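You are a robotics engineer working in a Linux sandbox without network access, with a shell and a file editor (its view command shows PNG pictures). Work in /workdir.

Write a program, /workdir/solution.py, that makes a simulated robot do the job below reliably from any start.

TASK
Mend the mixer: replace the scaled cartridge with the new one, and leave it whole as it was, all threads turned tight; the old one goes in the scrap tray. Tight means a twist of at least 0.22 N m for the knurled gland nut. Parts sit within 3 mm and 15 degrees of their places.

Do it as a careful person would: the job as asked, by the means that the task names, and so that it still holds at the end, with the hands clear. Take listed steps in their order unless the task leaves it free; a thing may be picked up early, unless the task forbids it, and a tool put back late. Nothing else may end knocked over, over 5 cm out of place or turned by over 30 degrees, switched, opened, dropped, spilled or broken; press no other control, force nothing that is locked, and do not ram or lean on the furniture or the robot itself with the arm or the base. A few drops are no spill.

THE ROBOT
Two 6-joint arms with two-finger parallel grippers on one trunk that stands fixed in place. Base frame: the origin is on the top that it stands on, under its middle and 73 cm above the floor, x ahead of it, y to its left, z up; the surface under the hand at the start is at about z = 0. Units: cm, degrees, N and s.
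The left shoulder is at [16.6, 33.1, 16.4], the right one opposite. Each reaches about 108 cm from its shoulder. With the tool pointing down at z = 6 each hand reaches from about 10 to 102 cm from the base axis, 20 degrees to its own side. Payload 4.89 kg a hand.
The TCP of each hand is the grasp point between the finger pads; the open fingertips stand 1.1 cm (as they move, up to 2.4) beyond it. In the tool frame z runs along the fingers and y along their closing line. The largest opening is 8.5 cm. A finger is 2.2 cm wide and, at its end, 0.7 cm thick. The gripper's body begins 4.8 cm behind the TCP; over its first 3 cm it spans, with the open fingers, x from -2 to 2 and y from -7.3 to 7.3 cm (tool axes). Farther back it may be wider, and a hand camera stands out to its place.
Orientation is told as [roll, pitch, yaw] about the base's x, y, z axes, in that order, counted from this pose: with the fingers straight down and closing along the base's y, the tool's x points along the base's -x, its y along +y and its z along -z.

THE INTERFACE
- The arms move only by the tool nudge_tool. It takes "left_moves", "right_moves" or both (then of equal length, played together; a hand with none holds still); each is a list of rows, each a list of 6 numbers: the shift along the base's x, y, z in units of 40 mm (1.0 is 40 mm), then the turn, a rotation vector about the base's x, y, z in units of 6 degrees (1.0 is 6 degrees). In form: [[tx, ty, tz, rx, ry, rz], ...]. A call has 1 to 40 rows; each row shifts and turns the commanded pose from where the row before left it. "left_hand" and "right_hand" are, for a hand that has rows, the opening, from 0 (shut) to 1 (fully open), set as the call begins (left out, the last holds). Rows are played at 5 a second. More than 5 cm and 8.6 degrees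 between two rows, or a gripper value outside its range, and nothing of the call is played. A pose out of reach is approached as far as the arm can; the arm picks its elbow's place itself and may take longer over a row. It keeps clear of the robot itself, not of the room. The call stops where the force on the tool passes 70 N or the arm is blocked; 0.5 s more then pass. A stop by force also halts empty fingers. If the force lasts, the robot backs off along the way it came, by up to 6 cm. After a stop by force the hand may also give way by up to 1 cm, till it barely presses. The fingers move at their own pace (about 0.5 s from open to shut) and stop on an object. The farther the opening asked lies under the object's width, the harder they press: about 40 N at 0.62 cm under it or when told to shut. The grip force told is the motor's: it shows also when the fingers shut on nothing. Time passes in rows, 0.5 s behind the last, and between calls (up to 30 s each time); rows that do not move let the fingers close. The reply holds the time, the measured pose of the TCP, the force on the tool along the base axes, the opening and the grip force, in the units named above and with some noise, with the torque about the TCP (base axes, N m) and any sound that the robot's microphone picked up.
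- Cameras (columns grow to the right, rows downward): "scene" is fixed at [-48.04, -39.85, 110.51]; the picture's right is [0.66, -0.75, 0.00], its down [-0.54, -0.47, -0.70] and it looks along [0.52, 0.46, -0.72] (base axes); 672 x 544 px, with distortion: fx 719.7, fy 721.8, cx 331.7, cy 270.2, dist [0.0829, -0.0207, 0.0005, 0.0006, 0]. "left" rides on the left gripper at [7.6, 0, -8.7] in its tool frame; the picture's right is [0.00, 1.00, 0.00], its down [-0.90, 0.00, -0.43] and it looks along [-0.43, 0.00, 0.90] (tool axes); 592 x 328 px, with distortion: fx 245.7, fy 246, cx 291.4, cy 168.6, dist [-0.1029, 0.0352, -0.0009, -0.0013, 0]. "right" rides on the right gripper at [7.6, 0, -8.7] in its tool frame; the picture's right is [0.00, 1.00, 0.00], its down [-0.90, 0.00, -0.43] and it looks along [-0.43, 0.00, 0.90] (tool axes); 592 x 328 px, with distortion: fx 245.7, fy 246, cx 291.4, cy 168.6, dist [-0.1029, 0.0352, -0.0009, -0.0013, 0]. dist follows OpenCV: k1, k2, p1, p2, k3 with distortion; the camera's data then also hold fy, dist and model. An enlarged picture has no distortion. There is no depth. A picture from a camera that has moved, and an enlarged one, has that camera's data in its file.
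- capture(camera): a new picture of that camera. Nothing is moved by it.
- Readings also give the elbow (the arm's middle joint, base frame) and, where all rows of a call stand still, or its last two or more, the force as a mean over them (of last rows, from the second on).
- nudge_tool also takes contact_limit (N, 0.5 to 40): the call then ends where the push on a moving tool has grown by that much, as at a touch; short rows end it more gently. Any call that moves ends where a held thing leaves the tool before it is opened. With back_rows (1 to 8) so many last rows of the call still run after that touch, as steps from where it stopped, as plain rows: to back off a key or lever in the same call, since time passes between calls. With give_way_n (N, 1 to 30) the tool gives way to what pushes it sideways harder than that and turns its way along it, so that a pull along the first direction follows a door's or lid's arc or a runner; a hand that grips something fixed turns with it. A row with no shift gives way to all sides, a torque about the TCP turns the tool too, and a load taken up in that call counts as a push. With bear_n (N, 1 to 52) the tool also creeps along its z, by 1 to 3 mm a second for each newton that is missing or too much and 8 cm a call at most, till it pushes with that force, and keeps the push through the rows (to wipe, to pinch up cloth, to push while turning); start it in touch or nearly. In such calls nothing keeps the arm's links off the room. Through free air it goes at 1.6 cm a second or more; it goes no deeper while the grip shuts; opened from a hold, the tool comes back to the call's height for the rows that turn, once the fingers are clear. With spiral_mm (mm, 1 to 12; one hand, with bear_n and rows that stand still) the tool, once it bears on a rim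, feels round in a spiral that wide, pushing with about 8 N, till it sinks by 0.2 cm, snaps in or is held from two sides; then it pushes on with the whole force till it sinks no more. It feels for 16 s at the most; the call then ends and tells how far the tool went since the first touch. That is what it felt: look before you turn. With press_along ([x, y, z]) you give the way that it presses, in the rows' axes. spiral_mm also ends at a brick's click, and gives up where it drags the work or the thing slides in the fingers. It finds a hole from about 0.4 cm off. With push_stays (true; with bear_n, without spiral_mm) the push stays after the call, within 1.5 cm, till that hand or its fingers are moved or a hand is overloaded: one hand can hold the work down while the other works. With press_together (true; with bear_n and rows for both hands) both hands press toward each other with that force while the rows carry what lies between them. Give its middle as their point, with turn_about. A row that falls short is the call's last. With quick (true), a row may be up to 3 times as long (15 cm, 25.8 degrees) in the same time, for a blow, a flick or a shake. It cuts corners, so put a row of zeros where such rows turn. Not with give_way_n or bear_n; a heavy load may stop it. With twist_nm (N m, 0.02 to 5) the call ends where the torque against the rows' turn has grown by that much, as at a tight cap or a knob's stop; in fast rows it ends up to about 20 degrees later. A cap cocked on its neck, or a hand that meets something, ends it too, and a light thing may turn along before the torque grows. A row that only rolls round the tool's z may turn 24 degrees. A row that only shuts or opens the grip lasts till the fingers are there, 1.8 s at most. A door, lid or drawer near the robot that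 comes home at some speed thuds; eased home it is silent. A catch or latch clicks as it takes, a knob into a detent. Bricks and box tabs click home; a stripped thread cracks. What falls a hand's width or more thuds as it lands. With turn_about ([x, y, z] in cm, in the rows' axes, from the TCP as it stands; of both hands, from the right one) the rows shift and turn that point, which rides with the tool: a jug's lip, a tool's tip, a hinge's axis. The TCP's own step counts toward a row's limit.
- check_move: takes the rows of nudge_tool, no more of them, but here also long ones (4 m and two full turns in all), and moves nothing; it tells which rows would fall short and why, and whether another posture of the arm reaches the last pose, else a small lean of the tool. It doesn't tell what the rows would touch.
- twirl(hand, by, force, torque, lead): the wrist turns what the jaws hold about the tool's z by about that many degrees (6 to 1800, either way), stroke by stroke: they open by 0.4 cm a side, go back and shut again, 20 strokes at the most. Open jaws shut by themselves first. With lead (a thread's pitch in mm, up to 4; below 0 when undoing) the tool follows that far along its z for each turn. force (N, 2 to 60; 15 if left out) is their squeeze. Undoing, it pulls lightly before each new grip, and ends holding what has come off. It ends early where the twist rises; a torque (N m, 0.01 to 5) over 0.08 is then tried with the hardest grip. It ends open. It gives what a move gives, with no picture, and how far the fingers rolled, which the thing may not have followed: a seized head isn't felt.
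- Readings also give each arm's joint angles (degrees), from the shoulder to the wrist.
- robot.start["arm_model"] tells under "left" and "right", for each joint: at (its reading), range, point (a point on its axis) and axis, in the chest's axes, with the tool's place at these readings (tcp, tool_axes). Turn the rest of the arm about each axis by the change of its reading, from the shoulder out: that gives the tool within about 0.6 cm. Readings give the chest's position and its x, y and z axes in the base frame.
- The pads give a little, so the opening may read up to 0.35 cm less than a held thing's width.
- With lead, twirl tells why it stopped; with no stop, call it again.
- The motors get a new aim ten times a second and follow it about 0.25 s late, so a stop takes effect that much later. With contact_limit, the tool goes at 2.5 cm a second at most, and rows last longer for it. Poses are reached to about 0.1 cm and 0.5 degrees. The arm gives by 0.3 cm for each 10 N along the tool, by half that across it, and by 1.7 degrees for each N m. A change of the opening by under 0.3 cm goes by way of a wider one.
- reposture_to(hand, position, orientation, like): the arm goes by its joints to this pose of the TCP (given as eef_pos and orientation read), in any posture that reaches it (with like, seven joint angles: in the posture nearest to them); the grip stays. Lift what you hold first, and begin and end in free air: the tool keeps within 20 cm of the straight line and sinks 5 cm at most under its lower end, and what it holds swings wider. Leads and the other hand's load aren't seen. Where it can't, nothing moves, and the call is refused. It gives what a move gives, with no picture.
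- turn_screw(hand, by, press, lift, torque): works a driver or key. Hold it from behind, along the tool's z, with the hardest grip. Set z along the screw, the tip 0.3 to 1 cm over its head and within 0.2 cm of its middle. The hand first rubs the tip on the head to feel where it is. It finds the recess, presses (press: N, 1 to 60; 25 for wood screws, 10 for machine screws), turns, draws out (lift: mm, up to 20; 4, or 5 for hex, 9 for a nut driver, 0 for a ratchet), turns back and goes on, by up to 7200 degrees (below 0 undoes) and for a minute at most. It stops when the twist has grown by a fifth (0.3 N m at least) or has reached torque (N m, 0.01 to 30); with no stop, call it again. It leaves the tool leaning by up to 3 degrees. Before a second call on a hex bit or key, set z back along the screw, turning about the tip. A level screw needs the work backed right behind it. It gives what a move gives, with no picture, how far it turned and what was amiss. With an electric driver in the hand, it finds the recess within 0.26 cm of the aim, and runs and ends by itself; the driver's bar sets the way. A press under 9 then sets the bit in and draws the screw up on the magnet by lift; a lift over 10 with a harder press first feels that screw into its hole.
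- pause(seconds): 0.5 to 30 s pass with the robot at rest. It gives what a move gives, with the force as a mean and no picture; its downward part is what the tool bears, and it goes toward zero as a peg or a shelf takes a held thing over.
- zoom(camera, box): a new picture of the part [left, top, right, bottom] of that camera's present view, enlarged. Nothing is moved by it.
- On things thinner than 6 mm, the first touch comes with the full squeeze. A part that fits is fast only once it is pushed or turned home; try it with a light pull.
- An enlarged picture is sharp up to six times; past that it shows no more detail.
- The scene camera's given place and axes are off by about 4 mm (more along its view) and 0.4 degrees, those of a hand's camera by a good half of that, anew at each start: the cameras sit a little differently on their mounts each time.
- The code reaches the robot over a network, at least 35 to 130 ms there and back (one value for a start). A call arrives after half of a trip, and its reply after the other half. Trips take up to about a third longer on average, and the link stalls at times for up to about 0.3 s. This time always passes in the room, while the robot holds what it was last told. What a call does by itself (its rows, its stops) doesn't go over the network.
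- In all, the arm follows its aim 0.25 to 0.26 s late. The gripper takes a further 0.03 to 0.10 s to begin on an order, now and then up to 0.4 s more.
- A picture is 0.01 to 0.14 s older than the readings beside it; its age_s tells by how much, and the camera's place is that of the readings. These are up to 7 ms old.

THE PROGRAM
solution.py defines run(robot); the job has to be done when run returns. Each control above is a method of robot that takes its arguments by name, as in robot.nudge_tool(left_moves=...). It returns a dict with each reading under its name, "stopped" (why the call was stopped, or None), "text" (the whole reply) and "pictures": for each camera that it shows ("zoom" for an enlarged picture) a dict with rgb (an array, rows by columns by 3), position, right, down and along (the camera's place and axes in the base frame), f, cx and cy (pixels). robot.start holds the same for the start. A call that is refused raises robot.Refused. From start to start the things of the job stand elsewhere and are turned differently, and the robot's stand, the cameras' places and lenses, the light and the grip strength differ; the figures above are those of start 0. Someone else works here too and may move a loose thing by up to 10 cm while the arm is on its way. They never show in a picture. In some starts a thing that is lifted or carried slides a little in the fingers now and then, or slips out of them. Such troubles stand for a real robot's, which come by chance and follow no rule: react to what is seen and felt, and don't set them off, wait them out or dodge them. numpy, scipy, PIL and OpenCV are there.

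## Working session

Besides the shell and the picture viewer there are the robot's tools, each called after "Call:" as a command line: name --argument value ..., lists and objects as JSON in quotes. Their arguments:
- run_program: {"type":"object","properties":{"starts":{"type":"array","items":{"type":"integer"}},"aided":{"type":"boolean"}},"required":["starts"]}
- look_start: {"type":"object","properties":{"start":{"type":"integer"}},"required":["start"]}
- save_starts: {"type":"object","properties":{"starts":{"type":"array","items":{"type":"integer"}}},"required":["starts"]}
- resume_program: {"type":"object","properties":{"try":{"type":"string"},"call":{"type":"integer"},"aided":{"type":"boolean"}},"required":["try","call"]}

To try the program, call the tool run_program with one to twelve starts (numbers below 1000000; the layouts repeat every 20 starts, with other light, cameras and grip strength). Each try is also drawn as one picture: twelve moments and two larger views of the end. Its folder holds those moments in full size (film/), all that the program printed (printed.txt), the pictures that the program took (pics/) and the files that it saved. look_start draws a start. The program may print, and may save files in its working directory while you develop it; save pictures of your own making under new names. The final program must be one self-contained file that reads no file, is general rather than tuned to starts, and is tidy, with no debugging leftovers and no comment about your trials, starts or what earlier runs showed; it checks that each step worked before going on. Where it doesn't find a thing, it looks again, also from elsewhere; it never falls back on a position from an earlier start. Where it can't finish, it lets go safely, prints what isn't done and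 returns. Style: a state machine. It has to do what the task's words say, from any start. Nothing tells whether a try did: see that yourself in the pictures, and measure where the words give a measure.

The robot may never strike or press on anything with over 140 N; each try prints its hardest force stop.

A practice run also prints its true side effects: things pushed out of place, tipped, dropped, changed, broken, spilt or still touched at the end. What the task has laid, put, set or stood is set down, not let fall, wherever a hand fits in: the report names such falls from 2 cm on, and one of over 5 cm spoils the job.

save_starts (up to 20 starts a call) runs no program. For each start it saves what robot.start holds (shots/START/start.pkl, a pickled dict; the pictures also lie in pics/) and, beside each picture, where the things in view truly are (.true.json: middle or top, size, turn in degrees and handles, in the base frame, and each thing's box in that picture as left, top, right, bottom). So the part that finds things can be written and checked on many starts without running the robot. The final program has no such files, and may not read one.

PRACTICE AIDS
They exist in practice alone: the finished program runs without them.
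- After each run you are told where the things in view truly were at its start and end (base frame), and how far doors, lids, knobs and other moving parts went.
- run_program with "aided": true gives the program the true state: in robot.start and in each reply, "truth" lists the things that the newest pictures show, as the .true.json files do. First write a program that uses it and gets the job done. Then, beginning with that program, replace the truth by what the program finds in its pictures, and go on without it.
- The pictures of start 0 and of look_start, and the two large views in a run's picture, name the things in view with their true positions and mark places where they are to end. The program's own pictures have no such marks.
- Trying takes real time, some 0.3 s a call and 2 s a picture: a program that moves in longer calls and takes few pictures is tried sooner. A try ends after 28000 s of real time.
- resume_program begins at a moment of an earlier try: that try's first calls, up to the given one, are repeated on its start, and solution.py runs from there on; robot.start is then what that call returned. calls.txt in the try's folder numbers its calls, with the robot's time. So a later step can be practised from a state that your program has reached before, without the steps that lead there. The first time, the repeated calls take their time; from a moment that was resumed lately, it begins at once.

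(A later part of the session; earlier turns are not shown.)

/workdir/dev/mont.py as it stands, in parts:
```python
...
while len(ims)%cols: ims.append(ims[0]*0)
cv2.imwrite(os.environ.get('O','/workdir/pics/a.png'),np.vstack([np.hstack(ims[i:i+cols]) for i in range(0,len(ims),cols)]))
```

View /workdir/runs/016_start10/film.png

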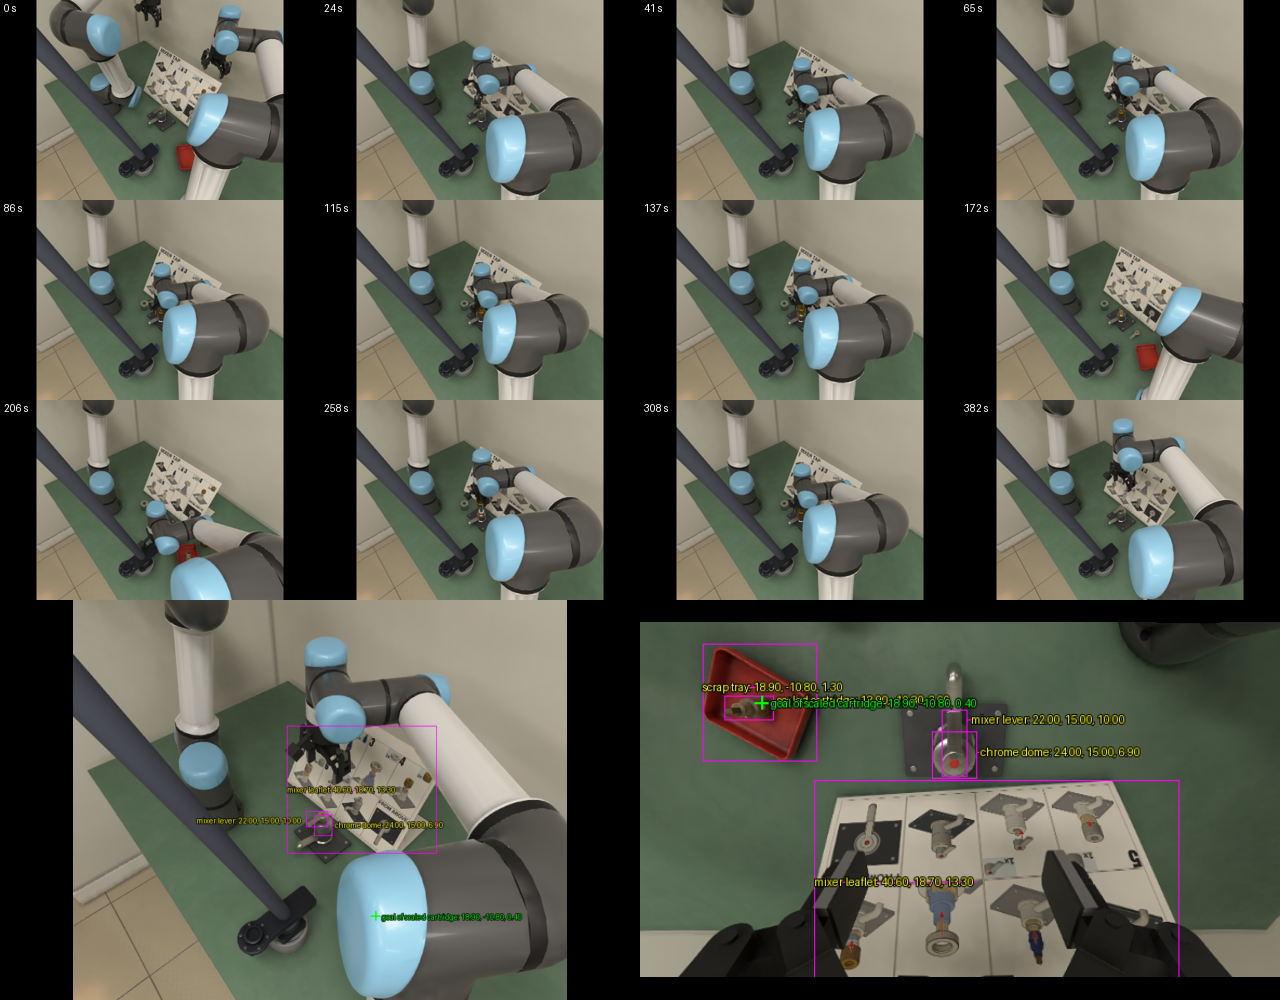

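Call:
run_program --starts '[3,4,5,6,7,8,9,11,12,13,14,15]' --aided true

```text
start 3: the program ran to its end; ended at 402 s after 297 calls; force stops 0; side effects: none; picture: runs/017_start3/film.png
truly, at the start (base frame, cm): mixer lever middle [32.0, 15.0, 10.0], turned -90.0 degrees; chrome dome middle [34.0, 15.0, 6.9], turned -90.0 degrees; scrap tray top [24.5, -13.9, 0.4], turned -55.0 degrees; mixer leaflet middle [55.2, 19.3, 13.3], turned -74.0 degrees; scrap tray middle [24.5, -13.9, 1.3], turned -55.0 degrees
truly, at the end (base frame, cm): mixer lever middle [32.1, 15.0, 10.0], turned -90.0 degrees; chrome dome middle [34.0, 15.0, 6.9], turned -90.0 degrees; scaled cartridge middle [24.4, -13.9, 3.6], turned -90.0 degrees; scrap tray top [24.5, -13.9, 0.4], turned -55.0 degrees; mixer leaflet middle [55.2, 19.3, 13.3], turned -74.0 degrees; scrap tray middle [24.5, -13.9, 1.3], turned -55.0 degrees
[7] LEFT [-5.12 60.31 69.93] [-160.3, -11.6, 0.0, 34.4, 22.7, 89.8, -70.2] [14.37, 39.72, 57.99]
[297] real 634 {'nudge_tool': [194.0, 447.0], 'capture': [10.0, 21.0], 'check_move': [20.0, 8.0], 'zoom': [71.0, 124.0], 'twirl': [2.0, 33.0]}

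start 4: the program ran to its end; ended at 228 s after 190 calls; force stops 0; side effects: none; picture: runs/017_start4/film.png
truly, at the start (base frame, cm): new cartridge middle [12.4, -7.9, 3.2], turned -108.0 degrees; mixer lever middle [27.0, 10.0, 10.0], turned -90.0 degrees; chrome dome middle [29.0, 10.0, 6.9], turned -90.0 degrees; scrap tray top [28.6, -5.0, 0.4], turned 8.0 degrees; mixer leaflet middle [56.4, 0.1, 13.3], turned -88.0 degrees; scrap tray middle [28.6, -5.0, 1.3], turned 8.0 degrees
truly, at the end (base frame, cm): new cartridge middle [29.0, 10.0, 7.2], turned -90.0 degrees; pressure ring middle [19.8, 28.1, 0.4], turned -89.0 degrees; mixer lever middle [27.0, 23.0, 1.1], turned -90.0 degrees; knurled gland nut middle [37.9, 21.1, 1.5], turned -43.0 degrees; chrome dome middle [39.1, 0.0, 1.9], turned -90.0 degrees; scaled cartridge middle [28.5, -5.0, 3.6], turned -90.0 degrees; scrap tray top [28.6, -5.0, 0.4], turned 8.0 degrees; scrap tray middle [28.6, -5.0, 1.3], turned 8.0 degrees
[7] LEFT [-5.37 60.54 70.01] [-159.7, -10.9, 0.0, 33.8, 22.6, 89.9, -69.7] [13.73, 39.6, 57.97]
[186] DROPPED ring {'name': 'pressure ring', 'centre': [19.8, 28.1, 0.4], 'size': [2.9, 2.9, 0.8], 'yaw': -89.0, 'tilt': 0, 'foot_top_z': [0.0, 0.8]}
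[190] real 355 {'nudge_tool': [123.0, 246.0], 'capture': [8.0, 17.0], 'check_move': [17.0, 5.0], 'zoom': [40.0, 69.0], 'twirl': [1.0, 14.0], 'pause': [1.0, 2.0]}

start 5: the program ran to its end; ended at 397 s after 294 calls; force stops 0; side effects: none; picture: runs/017_start5/film.png
truly, at the start (base frame, cm): new cartridge middle [22.0, -6.4, 3.2], turned -164.0 degrees; mixer lever middle [32.0, 5.0, 10.0], turned -90.0 degrees; chrome dome middle [34.0, 5.0, 6.9], turned -90.0 degrees; scrap tray top [35.9, -16.3, 0.4], turned 29.0 degrees; mixer leaflet middle [60.2, 4.6, 13.3], turned -86.0 degrees; scrap tray middle [35.9, -16.3, 1.3], turned 29.0 degrees
truly, at the end (base frame, cm): mixer lever middle [32.1, 5.0, 10.0], turned -90.0 degrees; chrome dome middle [34.0, 5.0, 6.9], turned -90.0 degrees; scaled cartridge middle [35.8, -16.2, 3.6], turned -90.0 degrees; scrap tray top [35.9, -16.3, 0.4], turned 29.0 degrees; mixer leaflet middle [60.2, 4.6, 13.3], turned -86.0 degrees; scrap tray middle [35.9, -16.3, 1.3], turned 29.0 degrees
[7] LEFT [-5.61 60.42 69.93] [-160.3, -11.2, 0.0, 34.4, 23.1, 89.9, -70.3] [14.1, 40.18, 57.99]
[294] real 597 {'nudge_tool': [191.0, 425.0], 'capture': [10.0, 16.0], 'check_move': [20.0, 8.0], 'zoom': [71.0, 122.0], 'twirl': [2.0, 24.0]}

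start 6: the program ran to its end; ended at 360 s after 268 calls; force stops 0; side effects: none; picture: runs/017_start6/film.png
truly, at the start (base frame, cm): new cartridge middle [14.9, 3.9, 3.2], turned -138.0 degrees; mixer lever middle [22.0, 20.0, 10.0], turned -90.0 degrees; chrome dome middle [24.0, 20.0, 6.9], turned -90.0 degrees; scrap tray top [27.2, -2.4, 0.4], turned 5.0 degrees; mixer leaflet middle [45.9, 20.9, 13.3], turned -88.0 degrees; scrap tray middle [27.2, -2.4, 1.3], turned 5.0 degrees
truly, at the end (base frame, cm): new cartridge middle [24.0, 20.0, 7.2], turned -90.0 degrees; mixer lever middle [22.0, 7.0, 1.1], turned -90.0 degrees; knurled gland nut middle [24.0, 20.0, 6.9], turned -60.0 degrees; chrome dome middle [30.2, 34.5, 1.9], turned -88.0 degrees; scaled cartridge middle [27.2, -2.4, 3.6], turned -90.0 degrees; scrap tray top [27.2, -2.4, 0.4], turned 5.0 degrees; mixer leaflet middle [45.9, 20.9, 13.3], turned -88.0 degrees; scrap tray middle [27.2, -2.4, 1.3], turned 5.0 degrees
[7] LEFT [-5.43 60.23 69.99] [-160.9, -11.3, 0.0, 34.1, 22.6, 89.8, -70.8] [14.02, 39.92, 58.22]
[264] DROPPED dome {'name': 'chrome dome', 'centre': [30.2, 34.5, 1.9], 'size': [4.7, 4.7, 3.9], 'yaw': -88.0, 'tilt': 0, 'foot_top_z': [0.0, 3.9]}
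[268] real 575 {'nudge_tool': [171.0, 407.0], 'capture': [10.0, 20.0], 'check_move': [19.0, 10.0], 'zoom': [59.0, 104.0], 'twirl': [2.0, 29.0], 'check_move_no': [6.0, 3.0], 'pause': [1.0, 2.0]}

start 7: the program ran to its end; ended at 255 s after 211 calls; force stops 0; side effects: none; picture: runs/017_start7/film.png
truly, at the start (base frame, cm): new cartridge middle [28.5, 32.5, 3.2], turned -173.0 degrees; mixer lever middle [32.0, 20.0, 10.0], turned -90.0 degrees; chrome dome middle [34.0, 20.0, 6.9], turned -90.0 degrees; scrap tray top [31.5, -2.2, 0.4], turned -70.0 degrees; mixer leaflet middle [57.2, 14.3, 13.3], turned -85.0 degrees; scrap tray middle [31.5, -2.2, 1.3], turned -70.0 degrees
truly, at the end (base frame, cm): new cartridge middle [34.0, 20.0, 7.2], turned -89.0 degrees; pressure ring middle [34.0, 20.1, 7.6], turned -90.0 degrees; mixer lever middle [35.0, 33.0, 1.1], turned -90.0 degrees; knurled gland nut middle [31.5, 9.6, 1.5], turned -43.0 degrees; chrome dome middle [38.9, 6.9, 1.9], turned -90.0 degrees; scaled cartridge middle [31.6, -2.2, 3.6], turned -81.0 degrees; scrap tray top [31.5, -2.2, 0.4], turned -70.0 degrees; scrap tray middle [31.5, -2.2, 1.3], turned -70.0 degrees; mixer leaflet middle [57.2, 14.3, 13.3], turned -85.0 degrees
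[7] LEFT [-5.47 60.28 69.91] [-160.7, -11.4, 0.0, 34.4, 22.9, 89.9, -70.8] [14.28, 39.93, 58.04]
[207] DROPPED nut {'name': 'knurled gland nut', 'centre': [31.5, 9.6, 1.5], 'size': [4.0, 4.0, 3.0], 'yaw': -43.0, 'tilt': 0, 'foot_top_z': [0.0, 3.0]}
[211] real 439 {'nudge_tool': [135.0, 289.0], 'capture': [9.0, 21.0], 'check_move': [18.0, 7.0], 'zoom': [47.0, 90.0], 'twirl': [1.0, 28.0], 'pause': [1.0, 3.0]}

start 8: the program ran to its end; ended at 410 s after 295 calls; force stops 0; side effects: none; picture: runs/017_start8/film.png
truly, at the start (base frame, cm): new cartridge middle [29.1, 8.8, 3.2], turned 67.0 degrees; mixer lever middle [27.0, 20.0, 10.0], turned -90.0 degrees; chrome dome middle [29.0, 20.0, 6.9], turned -90.0 degrees; mixer leaflet middle [49.6, 15.9, 13.3], turned -90.0 degrees; scrap tray middle [29.1, -13.8, 1.3], turned -68.0 degrees
truly, at the end (base frame, cm): mixer lever middle [27.0, 20.0, 10.0], turned -90.0 degrees; chrome dome middle [29.0, 20.0, 6.9], turned -90.0 degrees; scaled cartridge middle [29.2, -13.8, 3.6], turned -90.0 degrees; scrap tray top [29.1, -13.8, 0.4], turned -68.0 degrees; mixer leaflet middle [49.6, 15.9, 13.3], turned -90.0 degrees; scrap tray middle [29.1, -13.8, 1.3], turned -68.0 degrees
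[7] LEFT [-5.34 60.17 70.04] [-161.0, -11.3, 0.0, 33.8, 22.3, 89.8, -70.8] [14.23, 40.14, 58.21]
[295] real 662 {'nudge_tool': [192.0, 479.0], 'capture': [10.0, 21.0], 'check_move': [20.0, 8.0], 'zoom': [71.0, 119.0], 'twirl': [2.0, 32.0]}

start 9: the program ran to its end; ended at 375 s after 297 calls; force stops 0; side effects: none; picture: runs/017_start9/film.png
truly, at the start (base frame, cm): new cartridge middle [24.0, -29.6, 3.2], turned -174.0 degrees; mixer lever middle [27.0, 5.0, 10.0], turned -90.0 degrees; chrome dome middle [29.0, 5.0, 6.9], turned -90.0 degrees; scrap tray top [34.5, -26.9, 0.4], turned -87.0 degrees; mixer leaflet middle [53.3, 9.3, 13.3], turned -100.0 degrees; scrap tray middle [34.5, -26.9, 1.3], turned -87.0 degrees
truly, at the end (base frame, cm): mixer lever middle [27.1, 5.0, 10.0], turned -90.0 degrees; chrome dome middle [29.0, 5.0, 6.9], turned -90.0 degrees; scaled cartridge middle [34.5, -26.9, 3.6], turned -90.0 degrees; scrap tray top [34.5, -26.9, 0.4], turned -87.0 degrees; mixer leaflet middle [53.3, 9.3, 13.3], turned -100.0 degrees; scrap tray middle [34.5, -26.9, 1.3], turned -87.0 degrees
[7] LEFT [-5.41 60.33 69.99] [-160.5, -11.3, 0.0, 34.1, 22.8, 89.8, -70.5] [14.2, 40.01, 58.02]
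[297] real 644 {'nudge_tool': [193.0, 468.0], 'capture': [10.0, 19.0], 'check_move': [20.0, 6.0], 'zoom': [71.0, 119.0], 'twirl': [2.0, 30.0], 'check_move_no': [1.0, 0.0]}

start 11: the program ran to its end; ended at 376 s after 296 calls; force stops 0; side effects: none; picture: runs/017_start11/film.png
truly, at the start (base frame, cm): new cartridge middle [20.2, 1.1, 3.2], turned 40.0 degrees; mixer lever middle [32.0, 5.0, 10.0], turned -90.0 degrees; chrome dome middle [34.0, 5.0, 6.9], turned -90.0 degrees; scrap tray top [33.5, -22.1, 0.4], turned -170.0 degrees; mixer leaflet middle [54.7, 9.6, 13.3], turned -94.0 degrees; scrap tray middle [33.5, -22.1, 1.3], turned -170.0 degrees
truly, at the end (base frame, cm): mixer lever middle [32.1, 5.1, 10.0], turned -90.0 degrees; chrome dome middle [34.0, 5.0, 6.9], turned -90.0 degrees; scaled cartridge middle [33.6, -22.1, 3.6], turned -90.0 degrees; scrap tray top [33.5, -22.1, 0.4], turned -170.0 degrees; mixer leaflet middle [54.7, 9.6, 13.3], turned -94.0 degrees; scrap tray middle [33.5, -22.1, 1.3], turned -170.0 degrees
[7] LEFT [-5.33 60.32 69.92] [-160.4, -11.5, 0.0, 34.5, 22.9, 89.9, -70.4] [14.43, 39.87, 58.12]
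[296] real 638 {'nudge_tool': [193.0, 451.0], 'capture': [10.0, 19.0], 'check_move': [20.0, 6.0], 'zoom': [71.0, 121.0], 'twirl': [2.0, 39.0]}

start 12: the program ran to its end; ended at 383 s after 295 calls; force stops 0; side effects: none; picture: runs/017_start12/film.png
truly, at the start (base frame, cm): new cartridge middle [44.9, 18.1, 3.2], turned 87.0 degrees; mixer lever middle [32.0, 15.0, 10.0], turned -90.0 degrees; chrome dome middle [34.0, 15.0, 6.9], turned -90.0 degrees; mixer leaflet middle [59.2, 22.1, 13.3], turned -93.0 degrees; scrap tray middle [32.2, -14.1, 1.3], turned -79.0 degrees
truly, at the end (base frame, cm): new cartridge middle [34.0, 15.0, 7.2], turned 90.0 degrees; mixer lever middle [32.1, 15.0, 10.0], turned -90.0 degrees; chrome dome middle [34.0, 15.0, 6.9], turned -90.0 degrees; scaled cartridge middle [32.3, -14.2, 3.6], turned -90.0 degrees; scrap tray top [32.2, -14.1, 0.4], turned -79.0 degrees; mixer leaflet middle [59.2, 22.1, 13.3], turned -93.0 degrees; scrap tray middle [32.2, -14.1, 1.3], turned -79.0 degrees
[7] LEFT [-5.38 60.23 70.21] [-161.0, -10.9, 0.0, 33.1, 22.0, 89.7, -70.9] [13.69, 39.96, 58.12]
[295] real 598 {'nudge_tool': [192.0, 432.0], 'capture': [10.0, 15.0], 'check_move': [20.0, 8.0], 'zoom': [71.0, 117.0], 'twirl': [2.0, 24.0]}

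start 13: the program ran to its end; ended at 413 s after 296 calls; force stops 0; side effects: none; picture: runs/017_start13/film.png
truly, at the start (base frame, cm): new cartridge middle [40.3, 10.0, 3.2], turned -34.0 degrees; mixer lever middle [32.0, 10.0, 10.0], turned -90.0 degrees; chrome dome middle [34.0, 10.0, 6.9], turned -90.0 degrees; scrap tray top [29.6, -11.3, 0.4], turned -64.0 degrees; mixer leaflet middle [56.5, 3.4, 13.3], turned -97.0 degrees; scrap tray middle [29.6, -11.3, 1.3], turned -64.0 degrees
truly, at the end (base frame, cm): new cartridge middle [34.0, 10.0, 7.2], turned -90.0 degrees; mixer lever middle [32.0, 10.0, 10.0], turned -89.0 degrees; chrome dome middle [34.0, 10.0, 6.9], turned -90.0 degrees; scaled cartridge middle [29.6, -11.3, 3.6], turned -90.0 degrees; scrap tray top [29.6, -11.3, 0.4], turned -64.0 degrees; mixer leaflet middle [56.5, 3.4, 13.3], turned -97.0 degrees; scrap tray middle [29.6, -11.3, 1.3], turned -64.0 degrees
[7] LEFT [-5.23 60.36 69.89] [-160.3, -11.6, 0.0, 34.6, 23.0, 89.8, -70.3] [14.37, 39.8, 57.91]
[296] real 652 {'nudge_tool': [193.0, 459.0], 'capture': [10.0, 19.0], 'check_move': [20.0, 8.0], 'zoom': [71.0, 122.0], 'twirl': [2.0, 42.0]}

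start 14: the program ran to its end; ended at 393 s after 294 calls; force stops 0; side effects: none; picture: runs/017_start14/film.png
truly, at the start (base frame, cm): new cartridge middle [30.2, -4.8, 3.2], turned -47.0 degrees; mixer lever middle [27.0, 10.0, 10.0], turned -90.0 degrees; chrome dome middle [29.0, 10.0, 6.9], turned -90.0 degrees; scrap tray top [17.5, -13.4, 0.4], turned 131.0 degrees; mixer leaflet middle [52.4, 9.9, 13.3], turned -78.0 degrees
truly, at the end (base frame, cm): mixer lever middle [27.1, 10.0, 10.0], turned -90.0 degrees; chrome dome middle [29.0, 10.0, 6.9], turned -90.0 degrees; scaled cartridge middle [17.6, -13.4, 3.6], turned -90.0 degrees; scrap tray top [17.5, -13.4, 0.4], turned 131.0 degrees; mixer leaflet middle [52.4, 9.9, 13.3], turned -78.0 degrees; scrap tray middle [17.5, -13.4, 1.3], turned 131.0 degrees
[7] LEFT [-5.42 60.28 70.02] [-160.7, -11.1, 0.0, 33.7, 22.4, 89.8, -70.6] [13.77, 39.88, 58.15]
[294] real 601 {'nudge_tool': [191.0, 429.0], 'capture': [10.0, 17.0], 'check_move': [20.0, 8.0], 'zoom': [71.0, 121.0], 'twirl': [2.0, 25.0]}

start 15: the program ran to its end; ended at 399 s after 290 calls; force stops 0; side effects: none; picture: runs/017_start15/film.png
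truly, at the start (base frame, cm): new cartridge middle [20.2, -9.3, 3.2], turned -98.0 degrees; mixer lever middle [22.0, 5.0, 10.0], turned -90.0 degrees; chrome dome middle [24.0, 5.0, 6.9], turned -90.0 degrees; scrap tray top [32.1, -23.5, 0.4], turned -73.0 degrees; mixer leaflet middle [43.7, 14.1, 13.3], turned -72.0 degrees; scrap tray middle [32.1, -23.5, 1.3], turned -73.0 degrees
truly, at the end (base frame, cm): new cartridge middle [24.0, 5.0, 7.2], turned -87.0 degrees; mixer lever middle [29.1, 21.5, 1.1], turned 9.0 degrees; chrome dome middle [24.0, 5.0, 6.9], turned -90.0 degrees; scaled cartridge middle [32.1, -23.4, 3.6], turned -90.0 degrees; scrap tray top [32.1, -23.5, 0.4], turned -73.0 degrees; mixer leaflet middle [43.7, 14.1, 13.3], turned -72.0 degrees
[7] LEFT [-5.75 60.41 69.92] [-160.7, -11.1, 0.0, 34.2, 22.9, 89.7, -70.8] [13.81, 40.02, 57.88]
[286] DROPPED lever {'name': 'mixer lever', 'centre': [29.1, 21.5, 1.1], 'size': [2.6, 6.5, 2.1], 'yaw': 9.0, 'tilt': 0, 'foot_top_z': [0.0, 2.1]}
[290] real 609 {'nudge_tool': [188.0, 438.0], 'capture': [11.0, 19.0], 'check_move': [20.0, 9.0], 'zoom': [68.0, 119.0], 'twirl': [2.0, 19.0], 'pause': [1.0, 3.0]}
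```

```bash
cd /workdir; du -sh runs; df -h . | tail -1
```

```text
757M	runs
/dev/vda        252G  2.2G   79G   3% /
```

```bash
cd /workdir && cat > dev/slides.py <<'E'
import re,sys,glob,numpy as np
for f in sorted(glob.glob(sys.argv[1]+'/out.txt')):
    prev=None
    for l in open(f):
        m=re.match(r'\[(\d+)\] (\w+) (\w+) rel \[(.*)\] yaw (\S+) tilt (\S+) w (\S+) gf (\S+)',l)
        if not m: continue
        rel=np.array(m[4].split(),float); cur=(m[3],rel,float(m[5]),float(m[6]),float(m[7]),m[2])
        if prev and m[2] not in('gripped','screw') and (np.abs(rel-prev[1]).max()>.2 or abs(cur[3]-prev[3])>2 or abs((cur[2]-prev[2]+180)%360-180)>2 or abs(cur[4]-prev[4])>.2): print(f[5:16],m[1],m[3],prev[5],prev[1:5],'->',m[2],cur[1:5])
        prev=cur
E
python3 dev/slides.py 'runs/01[67]*' | sed 's/array//g;s/  */ /g'; grep -E "spiral|fit " runs/017*/out.txt | grep -B1 spiral | grep -v '^--' | cut -c6-110| sed 's/  */ /g;s/out.txt//;s/stopped.*//;s/want.*//' | paste - -; grep -h "gripped lever" runs/017*/out.txt | sed 's/.*gf//' | tr '\n' ' '
```

```text
017_start12 39 lever gripped (([2.04, 0.01, 1.62]), -90.0, 2.0, 2.56) -> lifted (([1.99, 0. , 1.74]), -90.0, 5.0, 2.56)
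017_start12 123 ring lifted (([ 0.14, -0.06, 2.03]), -90.0, 0.0, 2.88) -> carried (([0.1 , 0. , 1.72]), -90.0, 0.0, 2.88)
017_start12 188 ring gripped (([-0.04, 0.05, 2.08]), -89.0, 0.0, 2.89) -> lifted (([-0.07, -0.01, 1.78]), -90.0, 0.0, 2.89)
017_start13 104 nut lifted (([-0.02, 0.04, 1.54]), -39.0, 0.0, 4.09) -> carried (([-0.02, 0.01, 1.86]), -41.0, 0.0, 4.09)
017_start13 168 new gripped (([ 0.03, -0.02, 2.71]), -34.0, 0.0, 1.59) -> lifted (([0.06, 0.02, 3.12]), -34.0, 0.0, 1.59)
017_start13 172 new carried (([0.09, 0.06, 3.13]), -34.0, 0.0, 1.59) -> above (([ 0.02, -0.01, 3.38]), -34.0, 0.0, 1.59)
017_start13 191 ring lifted (([0.12, 0.03, 2.05]), -89.0, 0.0, 2.87) -> carried (([ 0.17, -0.07, 1.69]), -89.0, 0.0, 2.87)
017_start15 284 lever gripped (([1.92, 0.01, 1.3 ]), -90.0, 1.0, 2.56) -> lifted (([-2.33, 1.38, 13.74]), -171.0, 120.0, 2.56)
017_start15 286 lever lifted (([-2.33, 1.38, 13.74]), -171.0, 120.0, 2.56) -> carried (([-5.38, 3.82, 15.12]), 5.0, 0.0, 0.0)
017_start11/:[173] fit new [34.03 5. 11.9 ] 	017_start11/:[174] spiral [33.98 4.98 9.85] 
017_start11/:[288] fit lever [34. 5.09 12.63] 	017_start11/:[289] spiral [34.11 5.05 11.37] 
017_start12/:[287] fit lever [34.29 15.03 13.05] 	017_start12/:[288] spiral [34.28 14.93 11.83] 
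017_start13/:[173] fit new [34.09 9.99 10.61] 	017_start13/:[174] spiral [34.03 10. 10.48] chest axes: [[1.0, 0.0, 0.0001], [0.0, 1.0, 0.0], [-
017_start13/:[194] fit ring [34.27 10.08 10.98] 	017_start13/:[195] spiral [34.26 10.08 9.32] 
017_start15/:[193] fit ring [23.88 5.08 11.31] 	017_start15/:[194] spiral [23.87 4.79 9.68] 
017_start15/:[266] fit dome [24.05 5.08 11.96] 	017_start15/:[267] spiral [24.01 4.98 8.66] 
017_start3/:[193] fit ring [34.05 15.09 11.23] 	017_start3/:[194] spiral [33.98 15.08 9.55] 
017_start3/:[266] fit dome [34.04 15.01 10.33] 	017_start3/:[267] spiral [34.01 15. 8.39] 
017_start3/:[289] fit lever [33.7 15.14 13.13] 	017_start3/:[290] spiral [33.75 15.01 11.85] 
017_start8/:[173] fit new [28.97 20.01 11.95] 	017_start8/:[174] spiral [28.96 19.82 9.9 ] 
017_start9/:[266] fit dome [29.02 5. 9.79] 	017_start9/:[267] spiral [29.08 4.98 8.49] 
017_start9/:[289] fit lever [29.04 5.04 12.58] 	017_start9/:[290] spiral [29.06 5.06 11.37] 
 30.5  30.0  38.9  39.0  30.1  31.1  25.6  26.0  34.5  35.0  32.9  32.9  40.1  35.8  35.8  44.5  29.8  36.5  36.8  27.4  26.6 
```

```bash
cd /workdir && for r in 4:186 6:264 7:207 15:286; do s=${r%:*}; n=${r#*:}; echo start $s; grep -E "^\([0-9.]+\) ($(seq -s'|' $((n-12)) $n)) " runs/017_start$s/log.txt | grep -v zoom | cut -c7-210 | sed "s/'right_moves'/n/;s/o=\[[^]]*\]//;s/T=\[[^]]*\]//" | tail -7; grep -E "^\[($(seq -s'|' $((n-12)) $n))\]" runs/017_start$s/out.txt | cut -c1-120; done; grep -h heard runs/017*/log.txt | sed 's/.*heard/heard/' | cut -c1-40 | sort | uniq -c
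```

```text
start 4
175 nudge {n: 1, 'right_hand': 0.42} t=214.0 p=[28.99, 10.04, 9.85]  F=[0.9, -0.3, -0.1]  w=3.63 gf=0.1 
176 nudge {n: 4} t=215.3 p=[28.88, 10.13, 15.96]  F=[-0.2, 0.5, -0.2]  w=3.63 gf=0.0 
180 capture wide_ring {'camera': 'right'}
181 nudge {n: 3} t=218.4 p=[17.11, 22.27, 10.48]  F=[0.0, 0.3, -0.5]  w=8.52 gf=0.0 
183 nudge {n: 2, 'right_hand': 0.58} t=219.4 p=[17.15, 22.28, 6.0]  F=[0.1, 0.2, -0.2]  w=4.92 gf=0.1 
184 nudge {'contact_limit': 6, n: 10} t=222.0 p=[17.1, 22.11, 2.4]  F=[1.3, 1.2, 0.3]  w=4.92 gf=0.1 
185 nudge {n: 1, 'right_hand': 0.0} t=223.2 p=[17.11, 22.11, 2.41]  F=[-0.1, -0.4, 0.1]  w=0.01 gf=32.7 
[174] fitted new rel [ 0.   -0.04  2.66] yaw -108 tilt 0 w 1.6 gf 39.8
[177]    {'name': 'new cartridge', 'centre': [29.0, 10.0, 7.2], 'size': [3.1, 2.5, 6.4], 'yaw': -90.0, 'tilt': 0, 'foot_
[186] gripped ring rel [-2.72  5.98  1.98] yaw -89 tilt 0 w 0.01 gf 32.7
[186] DROPPED ring {'name': 'pressure ring', 'centre': [19.8, 28.1, 0.4], 'size': [2.9, 2.9, 0.8], 'yaw': -89.0, 'tilt':
start 6
253 nudge {n: 3} t=345.8 p=[23.99, 20.12, 14.36]  F=[0.5, 0.4, -0.3]  w=6.05 gf=0.1 
257 nudge {n: 7, 'right_hand': 1.0} t=349.0 p=[24.02, 33.09, 16.01]  F=[-0.6, 0.2, 1.0]  w=8.53 gf=0.0 
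258 capture wide_dome {'camera': 'right'}
259 nudge {n: 2} t=350.2 p=[23.98, 33.01, 11.52]  F=[-0.1, 0.0, -0.3]  w=8.53 gf=0.2 
261 nudge {n: 2, 'right_hand': 0.79} t=351.4 p=[23.93, 33.08, 6.81]  F=[-0.9, -0.7, -0.5]  w=6.71 gf=0.2 
262 nudge {'contact_limit': 6, n: 10} t=354.1 p=[24.02, 32.96, 3.57]  F=[-0.7, -0.3, -0.5]  w=6.71 gf=0.1 
263 nudge {n: 1, 'right_hand': 0.0} t=355.3 p=[24.02, 32.95, 3.55]  F=[-0.4, 0.5, 0.4]  w=0.03 gf=35.8 
[254]    {'name': 'knurled gland nut', 'centre': [24.0, 20.0, 6.9], 'size': [4.0, 4.0, 3.0], 'yaw': -60.0, 'tilt': 0, 'f
[264] gripped dome rel [-6.19  1.53  1.65] yaw -88 tilt 0 w 0.03 gf 35.8
[264] DROPPED dome {'name': 'chrome dome', 'centre': [30.2, 34.5, 1.9], 'size': [4.7, 4.7, 3.9], 'yaw': -88.0, 'tilt': 0
start 7
196 nudge {n: 4} t=242.2 p=[34.05, 20.13, 15.58]  F=[0.5, -0.2, -1.2]  w=4.91 gf=0.0 
200 nudge {n: 4, 'right_hand': 1.0} t=244.5 p=[25.94, 6.95, 15.99]  F=[-0.2, 0.2, 0.8]  w=8.5 gf=0.1 
201 capture wide_nut {'camera': 'right'}
202 nudge {n: 2} t=245.5 p=[25.97, 7.05, 11.2]  F=[-0.9, 0.2, 0.6]  w=8.5 gf=0.1 
204 nudge {n: 2, 'right_hand': 0.71} t=246.6 p=[26.05, 6.97, 6.62]  F=[0.4, 0.4, -0.5]  w=6.07 gf=0.0 
205 nudge {'contact_limit': 6, n: 10} t=249.1 p=[25.94, 7.03, 3.1]  F=[0.0, -0.3, 0.2]  w=6.07 gf=0.1 
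206 nudge {n: 1, 'right_hand': 0.0} t=250.3 p=[25.94, 7.03, 3.1]  F=[-0.2, 0.0, -0.1]  w=0.0 gf=24.5 
[197]    {'name': 'pressure ring', 'centre': [34.0, 20.1, 7.6], 'size': [2.9, 2.9, 0.8], 'yaw': -90.0, 'tilt': 0, 'foot_
[207] gripped nut rel [-5.56  2.57  1.6 ] yaw -43 tilt 0 w 0.0 gf 24.5
[207] DROPPED nut {'name': 'knurled gland nut', 'centre': [31.5, 9.6, 1.5], 'size': [4.0, 4.0, 3.0], 'yaw': -43.0, 'tilt
start 15
276 capture wide_lever {'camera': 'right'}
277 nudge {n: 3} t=386.3 p=[23.91, 17.99, 9.98]  F=[-0.8, -0.2, -0.6]  w=8.51 gf=0.1 
279 nudge {n: 2, 'right_hand': 0.54} t=387.5 p=[23.9, 18.01, 5.43]  F=[0.3, -1.0, -0.2]  w=4.64 gf=0.0 
280 nudge {'contact_limit': 6, n: 10} t=390.5 p=[23.9, 18.09, 2.16]  F=[-0.9, -0.3, 0.6]  w=4.64 gf=0.0 stopped in row 10 (right hand): CONTACT
281 nudge {n: 1, 'right_hand': 0.0} t=391.5 p=[23.92, 18.09, 2.4]  F=[-0.3, 1.9, 5.2]  w=2.56 gf=35.0 
283 nudge {n: 6} t=393.5 p=[23.9, 17.92, 16.34]  F=[-0.4, -0.1, -0.2]  w=2.56 gf=0.0 
285 nudge {n: 11} t=394.7 p=[24.03, 17.32, 16.23]  F=[-0.4, 0.3, 0.1]  w=0.0 gf=27.8 stopped in row 2 (right hand): the held thing left the tool; the comm
[282] gripped lever rel [1.92 0.01 1.3 ] yaw -90 tilt 1 w 2.56 gf 35.0
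[284] lifted lever rel [-2.33  1.38 13.74] yaw -171 tilt 120 w 2.56 gf 0.0
[286] carried lever rel [-5.38  3.82 15.12] yaw 5 tilt 0 w 0.0 gf 27.8
[286] DROPPED lever {'name': 'mixer lever', 'centre': [29.1, 21.5, 1.1], 'size': [2.6, 6.5, 2.1], 'yaw': 9.0, 'tilt': 0,
     12 heard: pop
      3 heard: snap | stopped in row 3 (right ha
      6 heard: snap | stopped in row 40 (right h
```

```bash
cd /workdir && cat > dev/data.py <<'E'
import pickle,glob,cv2,numpy as np,os
def load(f):
    p=pickle.load(open(f,'rb'))
    if p['rgb'].ndim<3: p['rgb']=cv2.imdecode(p['rgb'],1)
    p['file']=f
    return p
def truth(p,k):
    for t in p['truth'] or []:
        if k in t['name'] and 'centre' in t: return t
def mont(ims,cols=4,W=480,H=266,out='/workdir/pics/a.png',names=None):
    o=[]
    for i,im in enumerate(ims):
        s=min(W/im.shape[1],H/im.shape[0]); im=cv2.resize(im,None,fx=s,fy=s,interpolation=cv2.INTER_AREA if s<1 else cv2.INTER_CUBIC)
        if im.ndim==2: im=np.dstack([im]*3)
        c=np.zeros((H,W,3),np.uint8); c[:im.shape[0],:im.shape[1]]=im[:H,:W,::-1]
        if names: cv2.putText(c,names[i],(4,14),0,.45,(0,255,255),1)
        o.append(c)
    while len(o)%cols: o.append(o[0]*0)
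    cv2.imwrite(out,np.vstack([np.hstack(o[i:i+cols]) for i in range(0,len(o),cols)]))
def short(f): return f.split('/')[-2].replace('_start',':')+'/'+os.path.basename(f)[:-4]
if __name__=='__main__':
    import sys
    fs=[f for a in sys.argv[1:] for f in sorted(glob.glob('/workdir/runs/'+a+'.pkl'))]
    mont([load(f)['rgb'] for f in fs],int(os.environ.get('C',4)),int(os.environ.get('W',480)),int(os.environ.get('H',266)),names=[short(f) for f in fs])
E
python3 - <<'E'
import sys; sys.path.insert(0,'dev')
from data import *
prev=None
for f in sorted(glob.glob('runs/016_start10/*.pkl')):
    p=load(f); t=truth(p,'leaf')
    if t and (t['centre'],t['yaw'])!=prev: prev=(t['centre'],t['yaw']); print(short(f),prev,p['state']['right_eef_pos'],p['own'])
E
grep -E "^\([0-9.]+\) (3[4-9]|4[0-9]|5[0-2]) nudge" runs/016_start10/log.txt | cut -c1-150 | head -0
python3 dev/data.py '016_start[01]*/*survey' '017_start[4679]/*survey' '017_start1[35]/*survey'
```

```text
016:10/011_survey ([40.5, 18.8, 13.3], -86.0) [31.83, 5.95, 35.98] False
016:10/192_wide_ring ([40.6, 18.7, 13.3], -86.0) [40.96, -10.19, 15.82] False
```

View /workdir/pics/a.png

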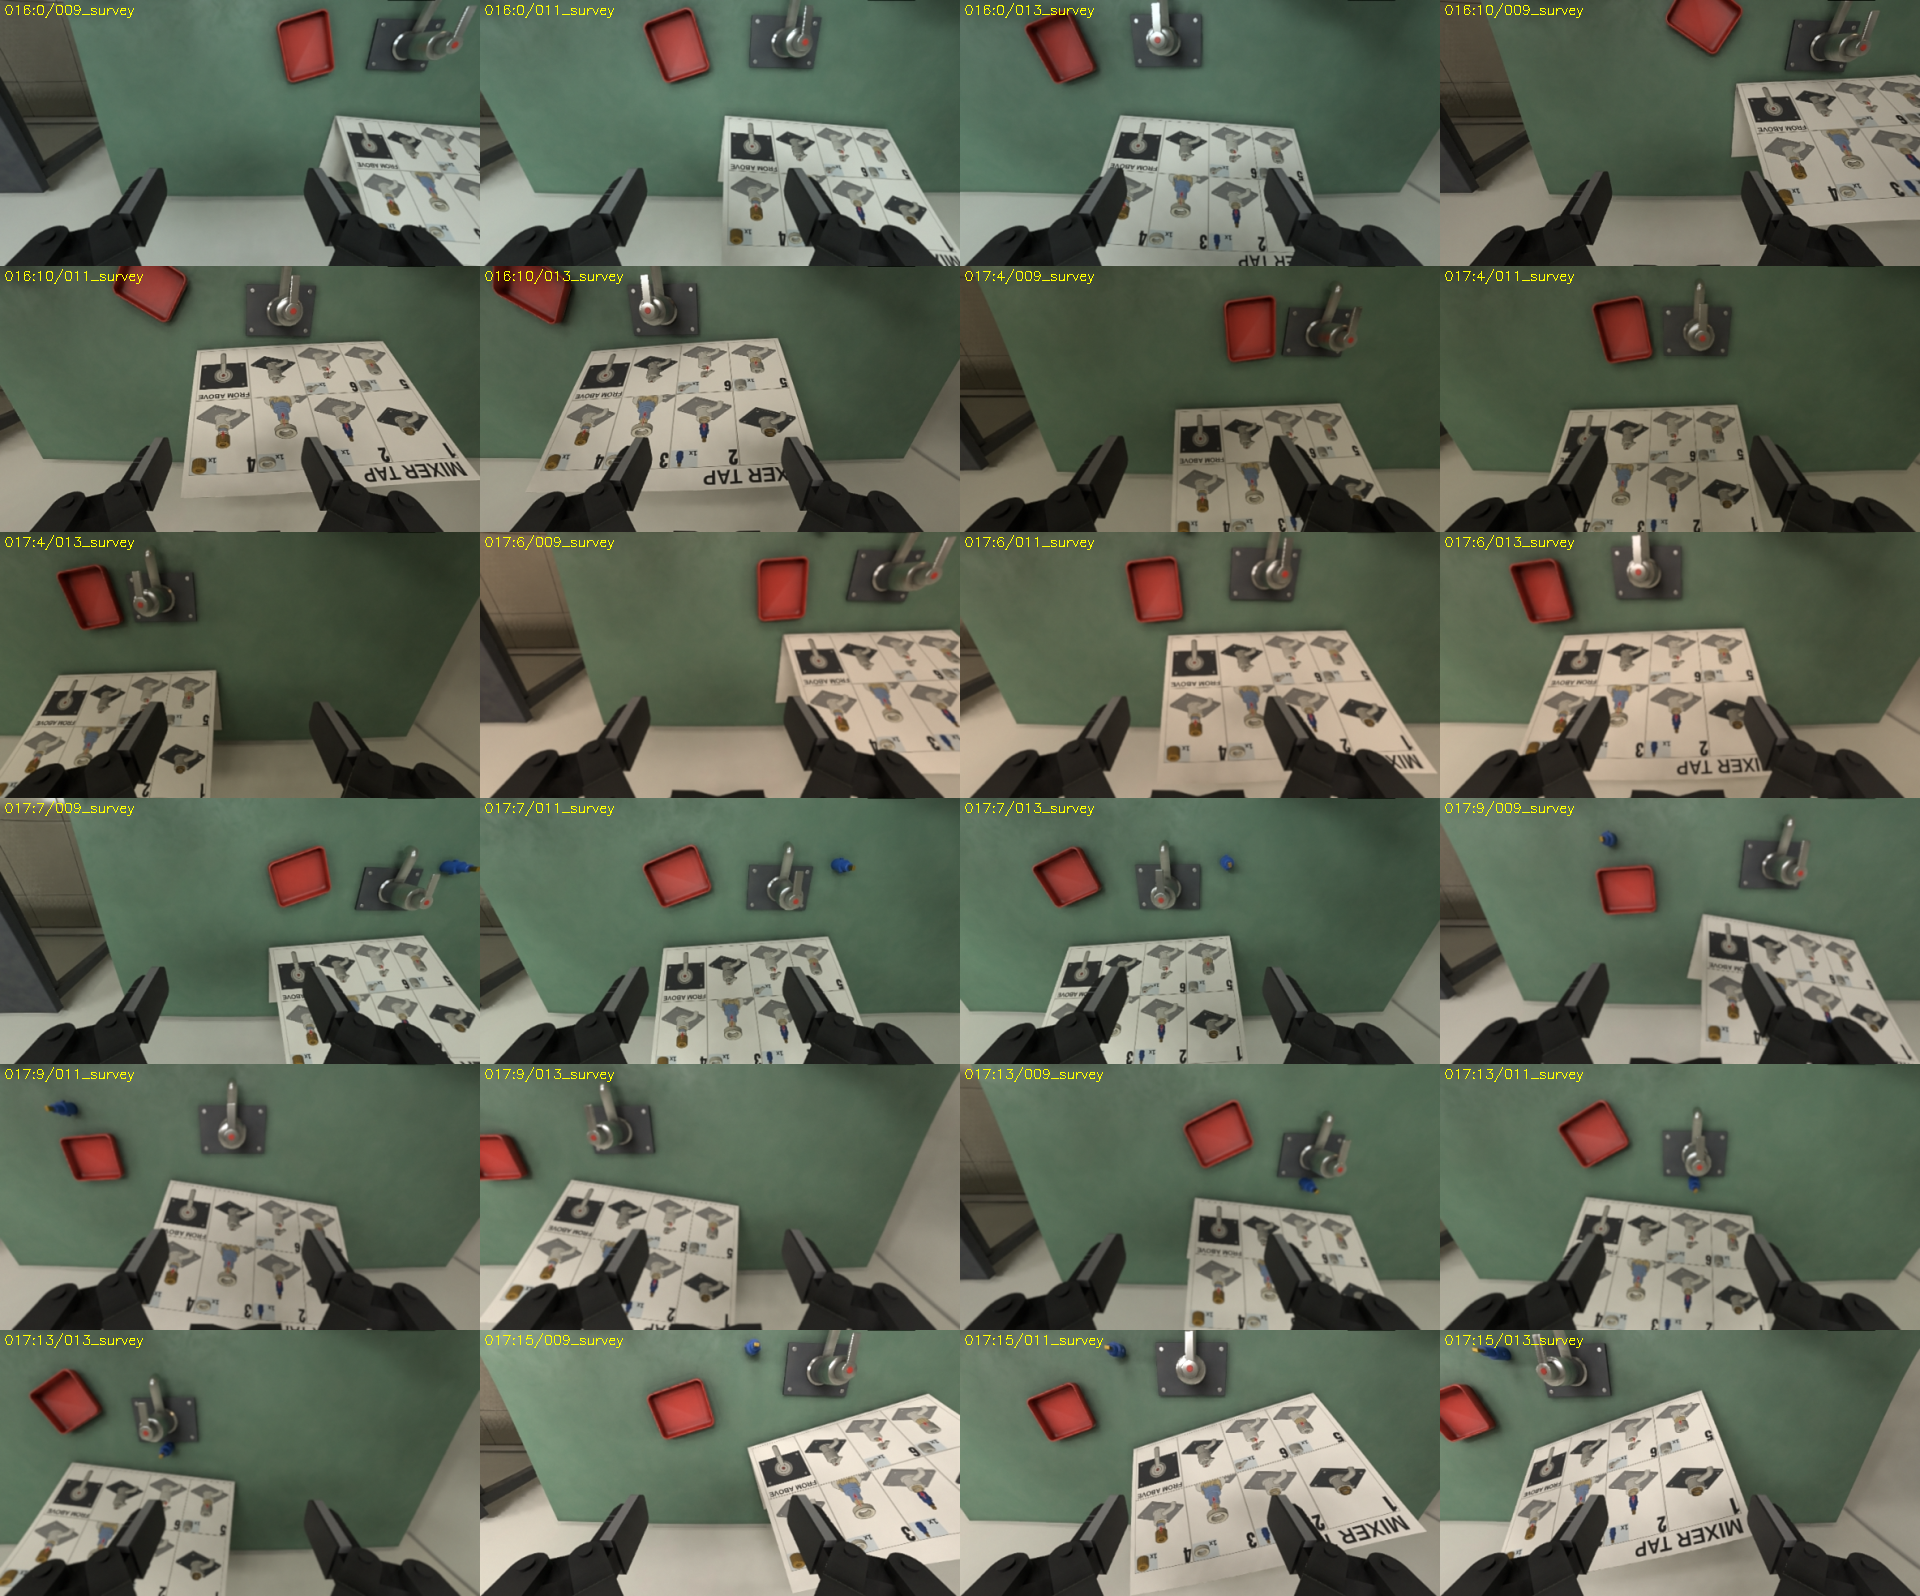

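```bash
cd /workdir && ls runs/017_start13/*.pkl | xargs -n1 basename | sed 's/.pkl//' | tr '\n' ' '; python3 dev/data.py '017_start13/*table_*' '017_start13/*above_*' '017_start13/*back_*'  '017_start13/*cal'  '017_start4/*table_*' '017_start4/*carried_[ld]*' 
```

```text
009_survey 011_survey 013_survey 017_cal 020_cal 023_cal 026_cal 029_cal 032_on_lever 036_gripped_lever 039_lifted_lever 042_carried_lever 047_parked_lever 051_on_dome 055_gripped_dome 058_lifted_dome 061_carried_dome 066_parked_dome 070_on_nut 098_gripped_nut 101_lifted_nut 104_carried_nut 109_parked_nut 113_on_ring 117_gripped_ring 120_lifted_ring 123_carried_ring 128_parked_ring 132_on_scaled 136_gripped_scaled 139_lifted_scaled 147_tray 149_carried_scaled 154_parked_scaled 157_on_empty 160_wide_new 162_table_new 166_gripped_new 168_lifted_new 170_carried_new 172_above_new 175_fitted_new 178_back_new 181_wide_ring 183_table_ring 187_gripped_ring 189_lifted_ring 191_carried_ring 193_above_ring 196_fitted_ring 199_back_ring 203_wide_nut 205_table_nut 209_gripped_nut 211_lifted_nut 213_carried_nut 215_above_nut 217_fitted_nut 219_screw_nut 225_screw_nut 231_screw_nut 237_screw_nut 243_screw_nut 250_back_nut 254_wide_dome 256_table_dome 260_gripped_dome 262_lifted_dome 264_carried_dome 266_above_dome 269_fitted_dome 272_back_dome 276_wide_lever 278_table_lever 282_gripped_lever 284_lifted_lever 286_carried_lever 288_above_lever 291_fitted_lever 294_back_lever 296_end 
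```

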